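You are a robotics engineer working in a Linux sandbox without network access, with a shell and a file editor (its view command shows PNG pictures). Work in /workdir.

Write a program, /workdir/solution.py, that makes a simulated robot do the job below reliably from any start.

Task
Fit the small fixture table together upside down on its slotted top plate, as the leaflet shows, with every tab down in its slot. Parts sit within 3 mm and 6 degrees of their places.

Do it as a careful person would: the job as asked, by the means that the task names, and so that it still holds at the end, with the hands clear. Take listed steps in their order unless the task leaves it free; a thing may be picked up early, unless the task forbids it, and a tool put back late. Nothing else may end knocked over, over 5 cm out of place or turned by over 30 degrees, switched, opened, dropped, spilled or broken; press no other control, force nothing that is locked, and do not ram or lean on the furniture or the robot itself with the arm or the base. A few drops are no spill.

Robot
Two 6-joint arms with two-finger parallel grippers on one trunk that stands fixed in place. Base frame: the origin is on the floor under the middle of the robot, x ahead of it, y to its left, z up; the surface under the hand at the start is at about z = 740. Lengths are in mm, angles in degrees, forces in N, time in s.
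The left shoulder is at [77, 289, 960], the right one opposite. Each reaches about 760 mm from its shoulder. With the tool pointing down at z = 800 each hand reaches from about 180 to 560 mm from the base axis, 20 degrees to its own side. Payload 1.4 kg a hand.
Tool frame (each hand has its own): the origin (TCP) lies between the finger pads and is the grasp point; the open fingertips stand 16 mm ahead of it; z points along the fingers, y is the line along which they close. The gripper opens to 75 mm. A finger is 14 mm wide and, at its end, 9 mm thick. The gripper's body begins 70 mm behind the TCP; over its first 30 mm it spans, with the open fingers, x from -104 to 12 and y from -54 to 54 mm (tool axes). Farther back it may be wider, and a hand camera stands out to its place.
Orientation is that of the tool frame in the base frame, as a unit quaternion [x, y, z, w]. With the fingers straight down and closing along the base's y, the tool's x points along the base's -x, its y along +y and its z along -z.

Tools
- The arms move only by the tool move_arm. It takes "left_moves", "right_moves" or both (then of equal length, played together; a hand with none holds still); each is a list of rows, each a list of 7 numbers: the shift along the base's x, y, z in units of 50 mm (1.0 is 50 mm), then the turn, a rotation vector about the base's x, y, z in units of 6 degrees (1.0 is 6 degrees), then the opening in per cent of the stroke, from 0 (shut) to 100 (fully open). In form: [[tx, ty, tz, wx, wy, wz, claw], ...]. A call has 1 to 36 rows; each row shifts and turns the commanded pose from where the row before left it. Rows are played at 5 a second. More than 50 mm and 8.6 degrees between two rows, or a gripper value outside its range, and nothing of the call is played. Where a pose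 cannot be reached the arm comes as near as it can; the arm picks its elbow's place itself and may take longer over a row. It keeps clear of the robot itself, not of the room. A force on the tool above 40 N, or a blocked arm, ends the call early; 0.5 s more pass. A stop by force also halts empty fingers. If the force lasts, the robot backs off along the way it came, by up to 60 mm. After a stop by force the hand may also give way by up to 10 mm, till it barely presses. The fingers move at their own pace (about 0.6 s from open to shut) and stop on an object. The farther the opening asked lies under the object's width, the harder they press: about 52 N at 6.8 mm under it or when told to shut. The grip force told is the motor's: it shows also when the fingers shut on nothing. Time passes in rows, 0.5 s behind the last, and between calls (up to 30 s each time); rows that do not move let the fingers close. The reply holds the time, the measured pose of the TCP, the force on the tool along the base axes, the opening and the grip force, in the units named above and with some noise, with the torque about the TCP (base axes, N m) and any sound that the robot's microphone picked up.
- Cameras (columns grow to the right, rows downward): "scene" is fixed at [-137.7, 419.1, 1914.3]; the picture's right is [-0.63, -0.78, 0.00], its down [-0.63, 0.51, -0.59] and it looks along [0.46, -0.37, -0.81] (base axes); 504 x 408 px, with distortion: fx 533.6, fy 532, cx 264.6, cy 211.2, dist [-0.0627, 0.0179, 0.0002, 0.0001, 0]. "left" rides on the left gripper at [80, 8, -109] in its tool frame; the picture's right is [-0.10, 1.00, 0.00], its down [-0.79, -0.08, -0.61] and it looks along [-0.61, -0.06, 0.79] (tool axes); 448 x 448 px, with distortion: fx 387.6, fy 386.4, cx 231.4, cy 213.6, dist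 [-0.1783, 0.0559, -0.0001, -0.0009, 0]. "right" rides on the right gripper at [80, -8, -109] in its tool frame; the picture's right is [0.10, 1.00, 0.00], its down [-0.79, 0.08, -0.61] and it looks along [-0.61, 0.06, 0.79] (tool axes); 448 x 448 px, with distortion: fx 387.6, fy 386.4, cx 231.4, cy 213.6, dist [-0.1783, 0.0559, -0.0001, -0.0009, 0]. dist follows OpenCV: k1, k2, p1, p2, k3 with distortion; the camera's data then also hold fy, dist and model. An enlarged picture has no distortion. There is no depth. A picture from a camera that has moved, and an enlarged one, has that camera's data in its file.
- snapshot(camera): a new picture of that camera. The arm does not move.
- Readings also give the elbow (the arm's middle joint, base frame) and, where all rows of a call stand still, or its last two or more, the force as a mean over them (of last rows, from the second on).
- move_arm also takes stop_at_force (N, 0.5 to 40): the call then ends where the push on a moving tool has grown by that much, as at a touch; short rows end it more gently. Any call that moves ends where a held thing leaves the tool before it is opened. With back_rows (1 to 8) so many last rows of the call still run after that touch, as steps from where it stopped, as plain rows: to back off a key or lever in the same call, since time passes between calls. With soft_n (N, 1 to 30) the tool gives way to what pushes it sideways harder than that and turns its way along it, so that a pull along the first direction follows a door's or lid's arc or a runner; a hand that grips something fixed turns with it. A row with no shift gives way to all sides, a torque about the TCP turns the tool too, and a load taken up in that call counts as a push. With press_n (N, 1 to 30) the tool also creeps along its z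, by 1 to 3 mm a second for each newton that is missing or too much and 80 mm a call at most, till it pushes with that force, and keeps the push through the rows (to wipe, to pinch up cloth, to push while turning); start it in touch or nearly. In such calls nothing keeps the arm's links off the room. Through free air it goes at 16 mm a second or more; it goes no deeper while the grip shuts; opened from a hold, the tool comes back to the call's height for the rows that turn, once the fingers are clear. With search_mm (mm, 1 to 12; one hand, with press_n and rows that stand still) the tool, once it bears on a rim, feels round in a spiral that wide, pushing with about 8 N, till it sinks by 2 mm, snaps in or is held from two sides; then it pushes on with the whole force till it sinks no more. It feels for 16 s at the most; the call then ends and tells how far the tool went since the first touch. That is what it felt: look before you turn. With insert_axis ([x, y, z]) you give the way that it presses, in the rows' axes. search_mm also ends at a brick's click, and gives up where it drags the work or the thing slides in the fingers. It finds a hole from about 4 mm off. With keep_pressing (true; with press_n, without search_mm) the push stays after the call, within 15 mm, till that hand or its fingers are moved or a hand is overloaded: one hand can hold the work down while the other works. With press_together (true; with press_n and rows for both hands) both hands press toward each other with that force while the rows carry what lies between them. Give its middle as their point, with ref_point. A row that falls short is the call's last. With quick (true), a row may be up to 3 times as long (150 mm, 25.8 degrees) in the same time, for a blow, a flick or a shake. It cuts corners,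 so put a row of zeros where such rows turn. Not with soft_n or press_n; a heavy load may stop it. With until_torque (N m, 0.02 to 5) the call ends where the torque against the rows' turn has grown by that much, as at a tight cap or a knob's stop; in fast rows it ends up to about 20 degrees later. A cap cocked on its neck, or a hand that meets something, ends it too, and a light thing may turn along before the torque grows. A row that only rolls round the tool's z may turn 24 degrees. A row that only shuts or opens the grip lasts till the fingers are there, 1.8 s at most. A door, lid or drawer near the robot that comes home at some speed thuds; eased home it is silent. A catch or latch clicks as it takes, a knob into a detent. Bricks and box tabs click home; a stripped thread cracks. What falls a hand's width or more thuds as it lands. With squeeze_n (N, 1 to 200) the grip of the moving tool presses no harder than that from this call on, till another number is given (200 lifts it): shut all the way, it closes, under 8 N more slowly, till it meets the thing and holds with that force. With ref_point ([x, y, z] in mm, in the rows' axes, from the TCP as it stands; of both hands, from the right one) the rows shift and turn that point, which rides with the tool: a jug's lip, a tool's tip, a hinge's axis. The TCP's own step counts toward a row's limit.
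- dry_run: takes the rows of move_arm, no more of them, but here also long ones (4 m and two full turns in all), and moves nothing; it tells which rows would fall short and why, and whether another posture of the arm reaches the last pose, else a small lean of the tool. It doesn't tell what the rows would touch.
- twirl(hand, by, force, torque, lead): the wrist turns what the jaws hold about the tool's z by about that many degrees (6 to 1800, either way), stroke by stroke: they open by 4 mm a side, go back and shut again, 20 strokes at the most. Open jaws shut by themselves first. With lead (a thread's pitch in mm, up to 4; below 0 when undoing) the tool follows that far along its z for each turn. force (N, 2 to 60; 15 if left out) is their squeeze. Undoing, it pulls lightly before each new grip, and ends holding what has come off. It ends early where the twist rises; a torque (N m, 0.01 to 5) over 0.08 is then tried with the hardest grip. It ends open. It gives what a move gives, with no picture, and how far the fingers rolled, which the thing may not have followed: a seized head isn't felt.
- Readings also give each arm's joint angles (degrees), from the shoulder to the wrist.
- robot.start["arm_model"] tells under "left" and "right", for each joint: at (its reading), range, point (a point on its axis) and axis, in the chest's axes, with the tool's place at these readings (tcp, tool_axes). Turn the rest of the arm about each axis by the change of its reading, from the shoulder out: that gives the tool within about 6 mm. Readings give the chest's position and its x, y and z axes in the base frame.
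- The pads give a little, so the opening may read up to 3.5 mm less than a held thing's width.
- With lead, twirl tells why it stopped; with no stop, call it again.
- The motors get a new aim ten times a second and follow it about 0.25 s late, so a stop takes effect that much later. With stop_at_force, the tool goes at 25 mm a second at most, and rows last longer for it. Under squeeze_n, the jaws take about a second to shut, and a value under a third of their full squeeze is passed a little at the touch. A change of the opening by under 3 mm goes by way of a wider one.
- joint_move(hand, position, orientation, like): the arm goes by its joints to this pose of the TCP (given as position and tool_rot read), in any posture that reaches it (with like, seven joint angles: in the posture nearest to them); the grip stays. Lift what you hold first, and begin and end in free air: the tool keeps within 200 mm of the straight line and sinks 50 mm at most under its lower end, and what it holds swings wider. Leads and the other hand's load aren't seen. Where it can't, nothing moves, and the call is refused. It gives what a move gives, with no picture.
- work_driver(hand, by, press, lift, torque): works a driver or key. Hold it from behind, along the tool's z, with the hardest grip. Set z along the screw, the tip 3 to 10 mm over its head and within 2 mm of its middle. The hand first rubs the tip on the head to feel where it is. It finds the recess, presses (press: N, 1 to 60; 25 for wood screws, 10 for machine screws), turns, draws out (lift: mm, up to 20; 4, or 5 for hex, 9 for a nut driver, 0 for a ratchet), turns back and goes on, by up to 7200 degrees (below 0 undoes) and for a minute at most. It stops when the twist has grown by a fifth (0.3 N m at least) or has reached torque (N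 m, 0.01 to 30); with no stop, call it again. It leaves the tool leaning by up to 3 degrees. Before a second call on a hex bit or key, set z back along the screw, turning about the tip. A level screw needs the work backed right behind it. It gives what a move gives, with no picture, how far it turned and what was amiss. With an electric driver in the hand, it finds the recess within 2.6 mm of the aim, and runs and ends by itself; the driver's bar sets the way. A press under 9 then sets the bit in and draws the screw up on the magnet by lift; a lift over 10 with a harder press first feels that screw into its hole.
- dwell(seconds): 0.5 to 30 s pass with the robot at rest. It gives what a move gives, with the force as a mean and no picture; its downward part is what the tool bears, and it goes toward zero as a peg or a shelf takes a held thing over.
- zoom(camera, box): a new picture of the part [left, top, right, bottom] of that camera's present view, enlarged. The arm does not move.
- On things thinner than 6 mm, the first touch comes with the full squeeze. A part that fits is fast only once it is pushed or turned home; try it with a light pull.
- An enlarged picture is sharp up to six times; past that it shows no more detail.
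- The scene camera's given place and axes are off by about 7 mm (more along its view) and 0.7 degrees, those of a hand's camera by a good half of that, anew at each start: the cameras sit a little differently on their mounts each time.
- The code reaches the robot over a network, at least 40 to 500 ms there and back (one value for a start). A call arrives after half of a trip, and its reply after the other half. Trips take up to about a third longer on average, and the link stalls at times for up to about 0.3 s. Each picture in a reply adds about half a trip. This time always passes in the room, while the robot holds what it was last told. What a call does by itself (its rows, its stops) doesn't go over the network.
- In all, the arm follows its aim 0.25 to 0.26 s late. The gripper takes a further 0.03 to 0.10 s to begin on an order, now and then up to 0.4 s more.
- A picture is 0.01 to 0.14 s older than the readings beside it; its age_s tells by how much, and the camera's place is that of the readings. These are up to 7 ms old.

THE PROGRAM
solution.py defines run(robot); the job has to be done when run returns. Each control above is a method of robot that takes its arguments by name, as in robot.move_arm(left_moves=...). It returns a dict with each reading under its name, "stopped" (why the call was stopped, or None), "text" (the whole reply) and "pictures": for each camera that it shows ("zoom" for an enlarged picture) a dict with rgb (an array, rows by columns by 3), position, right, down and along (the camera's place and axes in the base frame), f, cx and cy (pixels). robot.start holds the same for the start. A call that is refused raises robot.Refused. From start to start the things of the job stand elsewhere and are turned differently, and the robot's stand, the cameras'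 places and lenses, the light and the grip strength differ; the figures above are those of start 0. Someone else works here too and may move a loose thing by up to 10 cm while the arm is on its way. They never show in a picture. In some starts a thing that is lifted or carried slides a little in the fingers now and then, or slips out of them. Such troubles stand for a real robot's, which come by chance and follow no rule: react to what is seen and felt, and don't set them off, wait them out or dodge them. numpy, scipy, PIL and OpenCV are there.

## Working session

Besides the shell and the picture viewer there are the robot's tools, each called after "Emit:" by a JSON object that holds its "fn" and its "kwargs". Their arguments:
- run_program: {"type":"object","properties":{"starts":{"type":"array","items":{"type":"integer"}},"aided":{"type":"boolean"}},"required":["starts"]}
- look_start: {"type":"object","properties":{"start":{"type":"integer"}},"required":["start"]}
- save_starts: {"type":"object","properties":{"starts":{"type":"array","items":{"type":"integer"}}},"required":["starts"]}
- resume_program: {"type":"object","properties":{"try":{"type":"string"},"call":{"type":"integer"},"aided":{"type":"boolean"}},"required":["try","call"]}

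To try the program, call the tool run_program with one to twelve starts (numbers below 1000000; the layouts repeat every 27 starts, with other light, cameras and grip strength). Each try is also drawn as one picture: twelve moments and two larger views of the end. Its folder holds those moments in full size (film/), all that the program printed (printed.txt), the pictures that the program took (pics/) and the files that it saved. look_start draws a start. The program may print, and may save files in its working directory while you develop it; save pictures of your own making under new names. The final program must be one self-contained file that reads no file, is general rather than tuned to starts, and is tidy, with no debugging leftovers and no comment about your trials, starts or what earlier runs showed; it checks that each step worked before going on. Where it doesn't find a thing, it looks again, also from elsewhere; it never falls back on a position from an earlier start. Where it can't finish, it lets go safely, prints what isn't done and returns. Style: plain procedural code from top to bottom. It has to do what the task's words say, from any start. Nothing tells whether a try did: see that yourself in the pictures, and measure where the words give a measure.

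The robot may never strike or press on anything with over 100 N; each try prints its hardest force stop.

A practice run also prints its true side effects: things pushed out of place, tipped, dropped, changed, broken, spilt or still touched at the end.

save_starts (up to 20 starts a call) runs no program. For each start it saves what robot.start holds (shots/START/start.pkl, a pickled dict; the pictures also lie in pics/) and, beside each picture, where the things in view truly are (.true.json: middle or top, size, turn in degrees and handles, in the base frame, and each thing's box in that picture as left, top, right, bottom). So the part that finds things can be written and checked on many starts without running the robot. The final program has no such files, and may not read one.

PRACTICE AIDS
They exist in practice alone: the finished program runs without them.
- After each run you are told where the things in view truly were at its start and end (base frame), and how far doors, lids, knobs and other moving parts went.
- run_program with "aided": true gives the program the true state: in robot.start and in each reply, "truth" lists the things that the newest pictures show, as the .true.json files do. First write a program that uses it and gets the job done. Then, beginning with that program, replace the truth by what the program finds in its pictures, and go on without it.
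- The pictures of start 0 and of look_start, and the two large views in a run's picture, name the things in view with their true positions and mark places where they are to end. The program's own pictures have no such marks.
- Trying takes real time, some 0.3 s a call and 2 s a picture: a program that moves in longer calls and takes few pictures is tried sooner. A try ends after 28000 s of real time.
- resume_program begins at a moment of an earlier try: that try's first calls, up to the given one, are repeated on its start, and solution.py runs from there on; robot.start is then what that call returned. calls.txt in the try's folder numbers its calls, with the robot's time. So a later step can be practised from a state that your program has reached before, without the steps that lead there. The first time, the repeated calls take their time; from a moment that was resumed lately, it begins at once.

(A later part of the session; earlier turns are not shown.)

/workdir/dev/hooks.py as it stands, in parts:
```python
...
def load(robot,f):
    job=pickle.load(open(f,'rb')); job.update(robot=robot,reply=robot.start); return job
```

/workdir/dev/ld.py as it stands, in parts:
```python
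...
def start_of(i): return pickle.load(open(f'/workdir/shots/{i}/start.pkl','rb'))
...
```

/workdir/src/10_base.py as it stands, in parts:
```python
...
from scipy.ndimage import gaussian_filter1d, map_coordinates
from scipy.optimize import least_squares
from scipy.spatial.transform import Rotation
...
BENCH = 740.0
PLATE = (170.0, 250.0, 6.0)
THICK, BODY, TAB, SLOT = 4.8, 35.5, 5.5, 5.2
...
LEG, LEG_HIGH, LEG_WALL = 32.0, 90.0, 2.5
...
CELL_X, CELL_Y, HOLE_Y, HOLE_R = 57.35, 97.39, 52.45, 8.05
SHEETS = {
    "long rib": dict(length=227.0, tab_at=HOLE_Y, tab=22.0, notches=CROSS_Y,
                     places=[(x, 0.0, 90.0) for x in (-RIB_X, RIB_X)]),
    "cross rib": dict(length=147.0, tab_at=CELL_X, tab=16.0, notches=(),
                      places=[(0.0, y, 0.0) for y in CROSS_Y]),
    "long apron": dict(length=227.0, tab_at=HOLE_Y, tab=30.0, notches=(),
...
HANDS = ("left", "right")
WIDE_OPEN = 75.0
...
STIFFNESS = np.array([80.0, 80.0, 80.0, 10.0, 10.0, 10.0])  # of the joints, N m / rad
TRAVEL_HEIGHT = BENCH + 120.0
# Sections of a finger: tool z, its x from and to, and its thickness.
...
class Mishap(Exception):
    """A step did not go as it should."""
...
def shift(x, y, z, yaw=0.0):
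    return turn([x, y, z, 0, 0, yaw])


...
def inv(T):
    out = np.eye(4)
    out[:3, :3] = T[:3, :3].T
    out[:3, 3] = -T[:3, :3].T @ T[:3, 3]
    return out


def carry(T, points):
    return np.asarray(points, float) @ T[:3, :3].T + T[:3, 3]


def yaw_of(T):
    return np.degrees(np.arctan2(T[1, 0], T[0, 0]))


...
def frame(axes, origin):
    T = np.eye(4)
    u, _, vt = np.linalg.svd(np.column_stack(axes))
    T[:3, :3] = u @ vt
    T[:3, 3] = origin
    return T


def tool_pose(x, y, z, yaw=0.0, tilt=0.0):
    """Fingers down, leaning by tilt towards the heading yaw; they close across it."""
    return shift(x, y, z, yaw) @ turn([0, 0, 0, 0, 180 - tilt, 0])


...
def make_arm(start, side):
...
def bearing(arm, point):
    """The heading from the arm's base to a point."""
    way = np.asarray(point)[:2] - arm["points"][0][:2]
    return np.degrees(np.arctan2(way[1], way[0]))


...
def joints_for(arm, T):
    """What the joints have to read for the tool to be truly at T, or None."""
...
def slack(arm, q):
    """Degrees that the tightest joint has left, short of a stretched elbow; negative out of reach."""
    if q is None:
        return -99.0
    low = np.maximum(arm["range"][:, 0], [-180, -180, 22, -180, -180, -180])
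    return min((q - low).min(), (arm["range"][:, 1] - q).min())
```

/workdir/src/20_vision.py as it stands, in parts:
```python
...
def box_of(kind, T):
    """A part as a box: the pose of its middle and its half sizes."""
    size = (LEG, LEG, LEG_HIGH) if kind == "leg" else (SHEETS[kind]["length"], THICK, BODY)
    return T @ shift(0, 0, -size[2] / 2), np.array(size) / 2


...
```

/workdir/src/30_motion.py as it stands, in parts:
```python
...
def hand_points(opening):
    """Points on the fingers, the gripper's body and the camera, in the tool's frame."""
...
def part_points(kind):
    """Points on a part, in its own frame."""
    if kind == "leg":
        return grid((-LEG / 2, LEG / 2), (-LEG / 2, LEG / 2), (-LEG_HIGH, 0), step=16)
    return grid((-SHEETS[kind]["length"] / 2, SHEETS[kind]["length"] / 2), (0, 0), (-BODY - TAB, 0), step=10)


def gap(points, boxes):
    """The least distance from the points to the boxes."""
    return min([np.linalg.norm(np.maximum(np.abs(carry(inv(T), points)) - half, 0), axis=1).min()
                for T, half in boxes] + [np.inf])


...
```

```bash
cd /workdir && cat > src/50_plan.py <<'E'


# ---------------------------------------------------------------- planning
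def seats_of(kind):
    """Where the parts of a kind belong, in the plate's frame."""
    if kind == "leg":
        return [shift(x, y, LEG_HIGH) for x in (-CELL_X, CELL_X) for y in (-CELL_Y, CELL_Y)]
    return [shift(x, y, BODY, yaw) for x, y, yaw in SHEETS[kind]["places"]]


def free_seats(job, kind):
    return [seat for seat in seats_of(kind)
            if all(np.linalg.norm(seat[:3, 3] - taken[:3, 3]) > 1 for _, taken in job["fitted"])]


def fitted_boxes(job):
    return [box_of(kind, job["plate"] @ seat) for kind, seat in job["fitted"]]


def grip_pose(kind, tilt):
    """The tool in the frame of a part, so that the slanted pads lie over its middle."""
    if kind == "leg":
        return tool_pose(0.35 * tilt - 8, 0, -18, 0, tilt)
    return tool_pose(min(0.6 * tilt - 14, 3), 0, -6.5, 0, tilt)


def width_of(kind):
    return LEG if kind == "leg" else THICK


def stance(job, arm, part, pose, tilt, margin):
    """The best way for an arm to hold a part at a pose with this tilt: its cost, the pose turned so
    that the hand faces along its x, and the loose legs that are in the way."""
    kind, best = part["kind"], (np.inf, None, [])
    others = [other for other in job["loose"] if other is not part]
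    fixed = fitted_boxes(job) + [box_of(other["kind"], other["pose"]) for other in others if other["kind"] != "leg"]
    for yaw in range(0, 360, 90 if kind == "leg" else 180):
        A = pose @ shift(0, 0, 0, yaw)
        roll = abs((yaw_of(A) - bearing(arm, A[:3, 3]) + 180) % 360 - 180)
        room = slack(arm, joints_for(arm, A @ grip_pose(kind, tilt))) - margin if roll < 125 else -1
        if room < 0:
            continue
        hand = carry(A @ grip_pose(kind, tilt), hand_points(width_of(kind) + 20))
        bulk = hand[np.linalg.norm(hand - A[:3, 3], axis=1) > 60]
        if gap(hand, fixed) < 2 or gap(bulk, fixed + job["tall"]) < 7 or bulk[:, 2].min() < BENCH + 28:
            continue
        hand = np.vstack([hand, carry(A, part_points(kind))])
        gaps = [(gap(hand, [box_of("leg", leg["pose"])]), leg) for leg in others if leg["kind"] == "leg"]
        cost = 1.5 * max(0, 12 - room) + roll / 30 + sum(40 if d < 11 else max(0, 20 - d) for d, _ in gaps)
        if cost < best[0]:
            best = (cost, A, [leg for d, leg in gaps if d < 11])
    return best


def stances(job, part, pose, margin):
    return {(i, tilt): stance(job, arm, part, pose, tilt, margin) for i, arm in enumerate(job["arms"]) for tilt in TILTS}


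def best_move(job, part, takes, puts):
    """The best way to bring a part from one pose to another in one grip, from the stances at both."""
    costs = {key: takes[key][0] + puts[key][0] + 0.3 * abs(key[1] - 20) for key in takes}
    i, tilt = key = min(costs, key=costs.get)
    return dict(cost=costs[key], part=part, arm=job["arms"][i], tilt=tilt, source=takes[key][1], goal=puts[key][1],
                blockers=takes[key][2] + puts[key][2], seat=None)


def resting_places(job, part):
    """Where a part could be set down: a sheet in an empty groove, a leg on the bare bench, clear of the work."""
    if part["kind"] != "leg":
        return [pose for pose in job["grooves"]
                if all(np.abs(carry(inv(pose), other["pose"][:3, 3])[1]) > 15 for other in job["loose"] if other["kind"] != "leg")]
    boxes = [box_of(other["kind"], other["pose"]) for other in job["loose"] if other is not part]
    boxes.append((job["plate"], np.array(PLATE) / 2))
    spots = [spot for spot in job["bare"] if gap([(*spot, BENCH + 20)], boxes) > 48]
    return [shift(*spot, BENCH + LEG_HIGH, 0) for spot in spots if np.linalg.norm(spot - part["pose"][:2, 3]) > 30]


def relay(job, part, takes, puts):
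    """The first half of the best way to bring a part to a seat by way of a resting place."""
    best, total = None, np.inf
    places = resting_places(job, part)
    bases = [arm["points"][0][:2] for arm in job["arms"]]
    places.sort(key=lambda pose: max(np.linalg.norm(pose[:2, 3] - base) for base in bases))
    for pose in places[:10]:
        there = stances(job, part, pose, 5)
        first, second = best_move(job, part, takes, there), best_move(job, part, there, puts)
        if first["cost"] + second["cost"] < total:
            best, total = first, first["cost"] + second["cost"]
    return best


def clear_away(job, leg, move):
    """A move that takes a leg out of the way of the hand and the part in another move."""
    takes, plate = stances(job, leg, leg["pose"], 3), job["plate"][:3, 3]
    hand = carry(grip_pose(move["part"]["kind"], move["tilt"]), hand_points(WIDE_OPEN)[::5])
    swept = np.vstack([carry(move[end], hand) for end in ("source", "goal")])
    places = [pose for pose in resting_places(job, leg) if gap(swept, [box_of("leg", pose)]) > 35]
    racks = [box_of(part["kind"], part["pose"]) for part in job["loose"] if part["kind"] != "leg"]
    places.sort(key=lambda pose: np.linalg.norm(pose[:3, 3] - leg["pose"][:3, 3]) / 4
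                - min(gap([pose[:3, 3]], racks + [(job["plate"], np.array(PLATE) / 2)]), 130))
    moves = [best_move(job, leg, takes, stances(job, leg, pose, 5)) for pose in places[:10]]
    return min(moves, key=lambda option: option["cost"], default=dict(cost=np.inf))


def next_move(job, kind):
    """What to move next so that a part of this kind gets into its seat."""
    parts, seats = [part for part in job["loose"] if part["kind"] == kind], free_seats(job, kind)
    if not parts:
        raise Mishap(f"no {kind} is to be seen")
    takes = [stances(job, part, part["pose"], 3) for part in parts]
    puts = [stances(job, parts[0], job["plate"] @ seat, 7) for seat in seats]
    moves = [[dict(best_move(job, part, take, put), seat=seat) for seat, put in zip(seats, puts)] for part, take in zip(parts, takes)]
    costs = np.minimum([[move["cost"] for move in row] for row in moves], 100)
    pairs = list(zip(*linear_sum_assignment(costs)))
    if kind == "leg":
        pairs.sort(key=lambda pair: -(job["plate"] @ seats[pair[1]])[0, 3])
    else:
        pairs.sort(key=lambda pair: costs[pair])
    for i, j in pairs:
        move = moves[i][j] if costs[i, j] < 100 else relay(job, parts[i], takes[i], puts[j])
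        for _ in range(3):
            if move and move["cost"] < np.inf and move["blockers"]:
                move = clear_away(job, move["blockers"][0], move)
        if move and move["cost"] < np.inf and not move["blockers"]:
            return move
    raise Mishap(f"no way was found to bring a {kind} to its seat")
E
python3 - <<'E'
s=open('/workdir/src/10_base.py').read()
s=s.replace('import least_squares','import least_squares, linear_sum_assignment').replace('TRAVEL_HEIGHT =','TILTS = (5, 12, 20, 28, 35, 42, 48)  # how far the hand may lean over a part, to reach farther\nTRAVEL_HEIGHT =')
open('/workdir/src/10_base.py','w').write(s)
E
cat > dev/plan_test.py <<'E'
exec(open('/workdir/dev/ld.py').read())
LAY=pickle.load(open('/workdir/dev/layouts.pkl','rb'))
def leaflet(n):
    for f in glob.glob(f'/workdir/shots/{n}/pics/*.true.json'):
        for t in json.load(open(f))['things']:
            if t['name']=='leaflet' and abs(t['centre'][1]-LAY[n]['P'][1])<250: return t
def leaf_boxes(t):
    T=shift(t['centre'][0],t['centre'][1],740,t['yaw']+90)
    return [(T@shift(0,0,z+11),np.array([96.5*(1-z/265),210,11])) for z in range(0,265,22)]
def make(n):
    s=start_of(n); px,py=LAY[n]['P']
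    tr=[('long rib',15,201),('long rib',15,247),('long apron',15,293),('long apron',15,339)]+[('cross rib',55,-185-40*i) for i in range(4)]+[('short apron',55,-345),('short apron',55,-385)]
    loose=[dict(kind=k,pose=shift(px+x,py+y,787)) for k,x,y in tr]+[dict(kind='leg',pose=shift(x,y,830,w)) for x,y,w in LAY[n]['legs']]
    for k in range(4-len(LAY[n]['legs'])): loose.append(dict(kind='leg',pose=shift(px-120+50*k,py-450-60*k,830,20)))
    bare=np.array([(x,y) for x in range(int(px)-160,int(px)+150,25) for y in range(-520,500,25)],float)
    return dict(arms=[make_arm(s,h) for h in HANDS],plate=shift(px,py,746),loose=loose,fitted=[],tall=[],grooves=[p['pose'] for p in loose[:10]],bare=bare)
if __name__=='__main__':
  for n in map(int,sys.argv[1:]):
    job=make(n); lf=leaflet(n); out=[]; t0=time.time(); worst=99
    try:
      for kind in list(SHEETS)+['leg']:
        k=0
        while free_seats(job,kind):
            m=next_move(job,kind); p=m['part']; k+=1
            if k>12: raise Mishap('loop')
            if lf: worst=min([worst]+[gap(carry(m[e]@grip_pose(p['kind'],m['tilt']),hand_points(50)),leaf_boxes(lf)) for e in('source','goal')])
            tag=m['arm']['side'][0].upper()+str(m['tilt'])+'(%d)'%m['cost']
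            if m['seat'] is None: p['pose']=m['goal']; out.append('*%s%s>%d,%d'%(p['kind'][:1],tag,*m['goal'][:2,3]))
            else: job['loose']=[o for o in job['loose'] if o is not p]; job['fitted'].append((kind,m['seat'])); out.append(tag)
        out.append('|')
    except Mishap as e: out.append('FAIL '+str(e))
    print(n,LAY[n]['P'],' '.join(out),'leaf %d'%worst,'%ds'%(time.time()-t0),flush=True)
E
(python3 dev/plan_test.py 0 9 22 1 3 > /tmp/p1.txt 2>&1 & python3 dev/plan_test.py 4 16 14 2 5 > /tmp/p2.txt 2>&1; wait); cat /tmp/p1.txt /tmp/p2.txt
```

```text
0 (489.0, 10.0) L20(1) L28(4) | R20(1) R12(3) R12(3) R35(6) | L20(1) L48(10) | R12(3) R42(8) | R20(1) L20(0) R28(4) R20(1) | leaf 99 25s
9 (489.0, 60.0) L20(2) L20(2) | R20(2) R12(4) R35(6) *lR20(1)>404,-245 R48(10) | L20(2) L42(8) | R12(3) FAIL no way was found to bring a short apron to its seat leaf 99 23s
22 (489.0, 110.0) L20(2) L20(2) | R20(5) R35(6) L42(8) R48(10) | L20(2) L35(7) | R12(3) *sR28(3)>544,-75 L42(8) | R42(8) L28(2) R20(2) L20(1) | leaf 99 25s
1 (439.0, 160.0) L20(2) L20(2) | L20(4) *lR20(0)>279,205 R20(3) *lR20(0)>379,-345 R35(6) *lL20(1)>279,-170 *lL20(0)>279,305 L28(4) | L20(2) L20(3) | R20(1) *sR20(1)>494,-25 L20(8) | L20(0) R28(5) L20(1) R20(2) | leaf 99 60s
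3 (439.0, 110.0) L20(2) L20(2) | R12(4) *lR20(9)>304,-120 R35(6) R20(15) *lR20(9)>379,-395 *lR20(0)>279,-295 L42(17) | L20(2) L20(2) | R12(3) *sR20(1)>494,-75 L28(4) | R20(1) L20(0) L20(1) R20(2) | leaf 99 56s
4 (439.0, 60.0) L20(2) L20(2) | R20(1) R20(1) R20(1) R35(6) | L20(2) L20(2) | R20(1) R48(10) | R20(5) L20(1) R20(1) R28(4) | leaf 99 26s
16 (439.0, 10.0) L20(2) L20(2) | R20(1) R20(1) R12(3) R12(3) | L20(2) L48(14) | R12(3) *lR20(0)>354,-270 R35(6) | L20(1) R20(2) R20(1) R20(2) | leaf 99 34s
14 (439.0, -40.0) L20(2) L20(2) | R20(1) R20(1) R12(3) R12(3) | L20(1) L35(6) | R20(1) R20(2) | L20(1) R42(8) R20(2) R20(2) | leaf 99 23s
2 (389.0, 60.0) L20(1) L20(2) | R20(2) R28(4) R12(4) R12(4) | L20(2) L20(2) | R12(3) R42(8) | R20(1) L20(1) L20(1) R20(1) | leaf 99 25s
5 (389.0, 110.0) L20(1) L20(2) | R20(2) L20(2) R20(2) L28(4) | L20(2) L20(2) | R20(1) *sR20(1)>444,-75 L20(1) | R20(2) L20(1) L20(1) R20(2) | leaf 99 21s
```

```bash
cd /workdir && python3 - <<'E'
s=open('src/10_base.py').read()
s=s.replace('TILTS = (5, 12, 20, 28, 35, 42, 48)  # how far the hand may lean over a part, to reach farther\n','''# Ways to grip: how far the hand leans over the part, and how far from its middle it holds it.
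GRIPS = [(tilt, 0.0) for tilt in (5, 12, 20, 28, 35, 42, 48)]
LONG_GRIPS = [(tilt, HOLE_Y) for tilt in (20, 28, 35, 42)]
''')
open('src/10_base.py','w').write(s)
s=open('src/50_plan.py').read()
s=s.replace('''def grip_pose(kind, tilt):
    """The tool in the frame of a part, so that the slanted pads lie over its middle."""
    if kind == "leg":
        return tool_pose(0.35 * tilt - 8, 0, -18, 0, tilt)
    return tool_pose(min(0.6 * tilt - 14, 3), 0, -6.5, 0, tilt)
''','''def grip_pose(kind, grip):
    """The tool in the frame of a part, set off so that the slanted pads lie evenly over the place to hold."""
    tilt, back = grip
    if kind == "leg":
        return tool_pose(0.35 * tilt - 8, 0, -18, 0, tilt)
    return tool_pose(min(0.6 * tilt - 14, 3) - back, 0, -6.5, 0, tilt)
''')
s=s.replace('def stance(job, arm, part, pose, tilt, margin)','def stance(job, arm, part, pose, grip, margin)').replace('with this tilt: its','with this grip: its').replace('grip_pose(kind, tilt)','grip_pose(kind, grip)').replace(' + job["tall"]','')
s=s.replace('''    return {(i, tilt): stance(job, arm, part, pose, tilt, margin) for i, arm in enumerate(job["arms"]) for tilt in TILTS}''','''    grips = GRIPS + LONG_GRIPS * part["kind"].startswith("long")
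    return {(i, grip): stance(job, arm, part, pose, grip, margin) for i, arm in enumerate(job["arms"]) for grip in grips}''')
s=s.replace('''    costs = {key: takes[key][0] + puts[key][0] + 0.3 * abs(key[1] - 20) for key in takes}
    i, tilt = key = min(costs, key=costs.get)
    return dict(cost=costs[key], part=part, arm=job["arms"][i], tilt=tilt, source''','''    costs = {(i, (tilt, back)): takes[i, (tilt, back)][0] + puts[i, (tilt, back)][0]
             + 0.3 * abs(tilt - 20) + 1.5 * max(0, tilt - 36) + back / 5 for i, (tilt, back) in takes}
    i, grip = key = min(costs, key=costs.get)
    return dict(cost=costs[key], part=part, arm=job["arms"][i], grip=grip, source''').replace('move["tilt"]','move["grip"]')
a=s.index('def relay'); b=s.index('def clear_away')
s=s[:a]+'''def relay(job, part, takes, puts):
    """The first half of the best way to bring a part to a seat by way of another seat or a resting place."""
    places = [(pose, None) for pose in resting_places(job, part)]
    if part["kind"] != "leg":
        places += [(job["plate"] @ seat, seat) for seat in free_seats(job, part["kind"])]
    places.sort(key=lambda place: max(np.linalg.norm(place[0][:2, 3] - arm["points"][0][:2]) for arm in job["arms"]))
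    best = dict(cost=np.inf)
    for pose, seat in places[:8]:
        there = stances(job, part, pose, 5 if seat is None else 7)
        first, second = best_move(job, part, takes, there), best_move(job, part, there, puts)
        if first["cost"] + second["cost"] + 15 < best["cost"]:
            best = dict(first, cost=first["cost"] + second["cost"] + 15, seat=seat, onward=True)
    return best


'''+s[b:]
s=s.replace('seat=None)','seat=None, onward=False)')
s=s.replace('''    if kind == "leg":
        pairs.sort(key=lambda pair: -(job["plate"] @ seats[pair[1]])[0, 3])
    else:
        pairs.sort(key=lambda pair: costs[pair])
    for i, j in pairs:
        move = moves[i][j] if costs[i, j] < 100 else relay(job, parts[i], takes[i], puts[j])
        for _ in range(3):
            if move and move["cost"] < np.inf and move["blockers"]:
                move = clear_away(job, move["blockers"][0], move)
        if move and move["cost"] < np.inf and not move["blockers"]:
            return move''','''    if kind == "leg":
        pairs.sort(key=lambda pair: -(job["plate"] @ seats[pair[1]])[0, 3])
    else:
        pairs.sort(key=lambda pair: (parts[pair[0]]["seat"] is None, -costs[pair]))
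    for i, j in pairs:
        move = moves[i][j]
        if move["cost"] > 18 and not parts[i]["relayed"]:
            move = min(move, relay(job, parts[i], takes[i], puts[j]), key=lambda option: option["cost"])
        for _ in range(3):
            if move["cost"] < np.inf and move["blockers"]:
                move = clear_away(job, move["blockers"][0], move)
        if move["cost"] < np.inf and not move["blockers"]:
            return move''')
s=s.replace('''    return [seat for seat in seats_of(kind)
            if all(np.linalg.norm(seat[:3, 3] - taken[:3, 3]) > 1 for _, taken in job["fitted"])]''','''    taken = [seat for _, seat in job["fitted"]] + [part["seat"] for part in job["loose"] if part["seat"] is not None]
    return [seat for seat in seats_of(kind) if all(np.linalg.norm(seat[:3, 3] - other[:3, 3]) > 1 for other in taken)]''')
open('src/50_plan.py','w').write(s)
s=open('dev/plan_test.py').read()
s=s.replace("m['tilt'])","m['grip'])").replace("str(m['grip'])","str(m['grip'][0])+'o'*(m['grip'][1]>0)").replace("    bare=","    for p in loose: p.update(seat=None,relayed=False)\n    bare=")
s=s.replace("if m['seat'] is None: p['pose']=m['goal'];","if m['seat'] is None or m['onward']: p.update(pose=m['goal'],seat=m['seat'],relayed=p['relayed'] or m['onward']);").replace("while free_seats(job,kind):","while any(p['kind']==kind for p in job['loose']):")
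open('dev/plan_test.py','w').write(s)
E
(python3 dev/plan_test.py 0 9 22 1 3 7 8 > /tmp/p1.txt 2>&1 & python3 dev/plan_test.py 4 16 14 2 5 11 18 23 > /tmp/p2.txt 2>&1; wait); cat /tmp/p1.txt /tmp/p2.txt
```

```text
0 (489.0, 10.0) L28(4) L20(1) | R35(6) R12(3) R12(3) R20(1) | L35o(19) L20(1) | R42(17) R12(3) | R20(1) L20(0) R28(4) R20(1) | leaf 99 38s
9 (489.0, 60.0) L20(2) L20(2) | *cR20(25)>489,33 L20(1) R35(6) R12(4) R20(2) | L35(10) L20(2) | *sR12(62)>489,-56 *lR20(1)>329,-195 L28(4) R20(1) | L28(3) R28(4) L28(4) R20(2) | leaf 99 57s
22 (489.0, 110.0) L20(2) L20(2) | *cR35(23)>489,83 L20(1) L42(17) R35(6) R20(5) | L35(7) L20(2) | *sR12(22)>489,-6 L12(3) R12(3) | R42(17) L28(2) R20(2) L20(1) | leaf 99 35s
1 (439.0, 160.0) L20(2) L20(2) | *lR20(0)>379,-345 *lR20(0)>279,205 *cR20(21)>439,81 L12(3) L20(11) R20(7) R35(6) | L20(9) L20(3) | *sR20(18)>439,43 L20(1) R20(1) | L20(0) R28(5) L20(0) R20(2) | leaf 99 78s
3 (439.0, 110.0) L20(2) L20(2) | *cR12(23)>439,31 L12(4) *cR12(24)>439,31 L12(4) *cR12(23)>439,31 L12(4) R12(4) | L35o(18) L20(2) | *sR12(23)>439,-6 L12(4) R12(3) | L20(2) R20(9) L20(0) R20(1) | leaf 99 61s
7 (489.0, 10.0) L28(4) L20(2) | R35(6) R20(5) R12(3) R12(3) | L35o(19) L20(1) | *sR12(26)>489,-106 L35(6) R12(3) | *lR35(23)>329,55 L20(2) R20(1) R28(6) R20(1) | leaf 99 49s
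8 (439.0, 160.0) L20(2) L20(2) | *lL20(1)>279,-120 *cR20(25)>439,81 L20(1) R35(15) R20(8) L20(1) | L20(3) L20(2) | *sR12(20)>494,-25 R20(1) L20(1) | R28(5) L20(1) R20(2) L20(1) | leaf 99 47s
4 (439.0, 60.0) L20(2) L20(2) | R35(6) R20(1) R20(1) R20(1) | L20(2) L20(2) | *sR20(18)>439,-56 L20(2) R20(1) | R20(5) L20(1) R20(1) R28(4) | leaf 99 38s
16 (439.0, 10.0) L20(2) L20(2) | R12(3) R12(3) R20(1) R20(1) | L35o(16) L20(2) | *sR12(24)>494,-255 R35(6) R12(3) | L20(1) R20(2) R20(1) R20(2) | leaf 99 44s
14 (439.0, -40.0) L20(2) L20(2) | R12(3) R12(3) R20(1) R20(1) | L35(6) L20(1) | R20(2) R20(1) | L20(1) R42(17) R20(2) R20(2) | leaf 99 29s
2 (389.0, 60.0) L20(2) L20(1) | R12(4) R12(4) R28(4) R20(2) | L20(2) L20(2) | R35(15) R12(3) | R20(1) L20(1) L20(1) R20(1) | leaf 99 32s
5 (389.0, 110.0) L20(2) L20(1) | L28(4) R20(2) R20(2) L20(2) | L20(2) L20(2) | *sR20(18)>444,-75 L20(1) R20(1) | R20(2) L20(1) L20(1) R20(2) | leaf 99 39s
11 (439.0, 60.0) L20(2) L20(2) | *cR12(23)>439,33 L12(4) R35(9) R12(7) R12(4) | L35o(18) L35(6) | *lR20(1)>329,-195 *sR12(23)>439,-56 L12(4) R12(3) | L20(1) R20(1) R28(3) R20(2) | leaf 99 69s
18 (489.0, 10.0) L20(6) L28(4) | *cR35(28)>489,88 L12(4) R35(9) R12(3) R20(1) | *lL20(1)>329,205 L35o(19) L20(1) | R42(17) R12(3) | L20(1) R20(2) R20(1) R28(4) | leaf 99 54s
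23 (489.0, 10.0) L28(4) L20(2) | R35(13) R12(3) R12(3) R20(1) | L35o(19) L20(1) | R42(17) R12(3) | R20(2) L28(3) L20(2) R20(1) | leaf 99 33s
```

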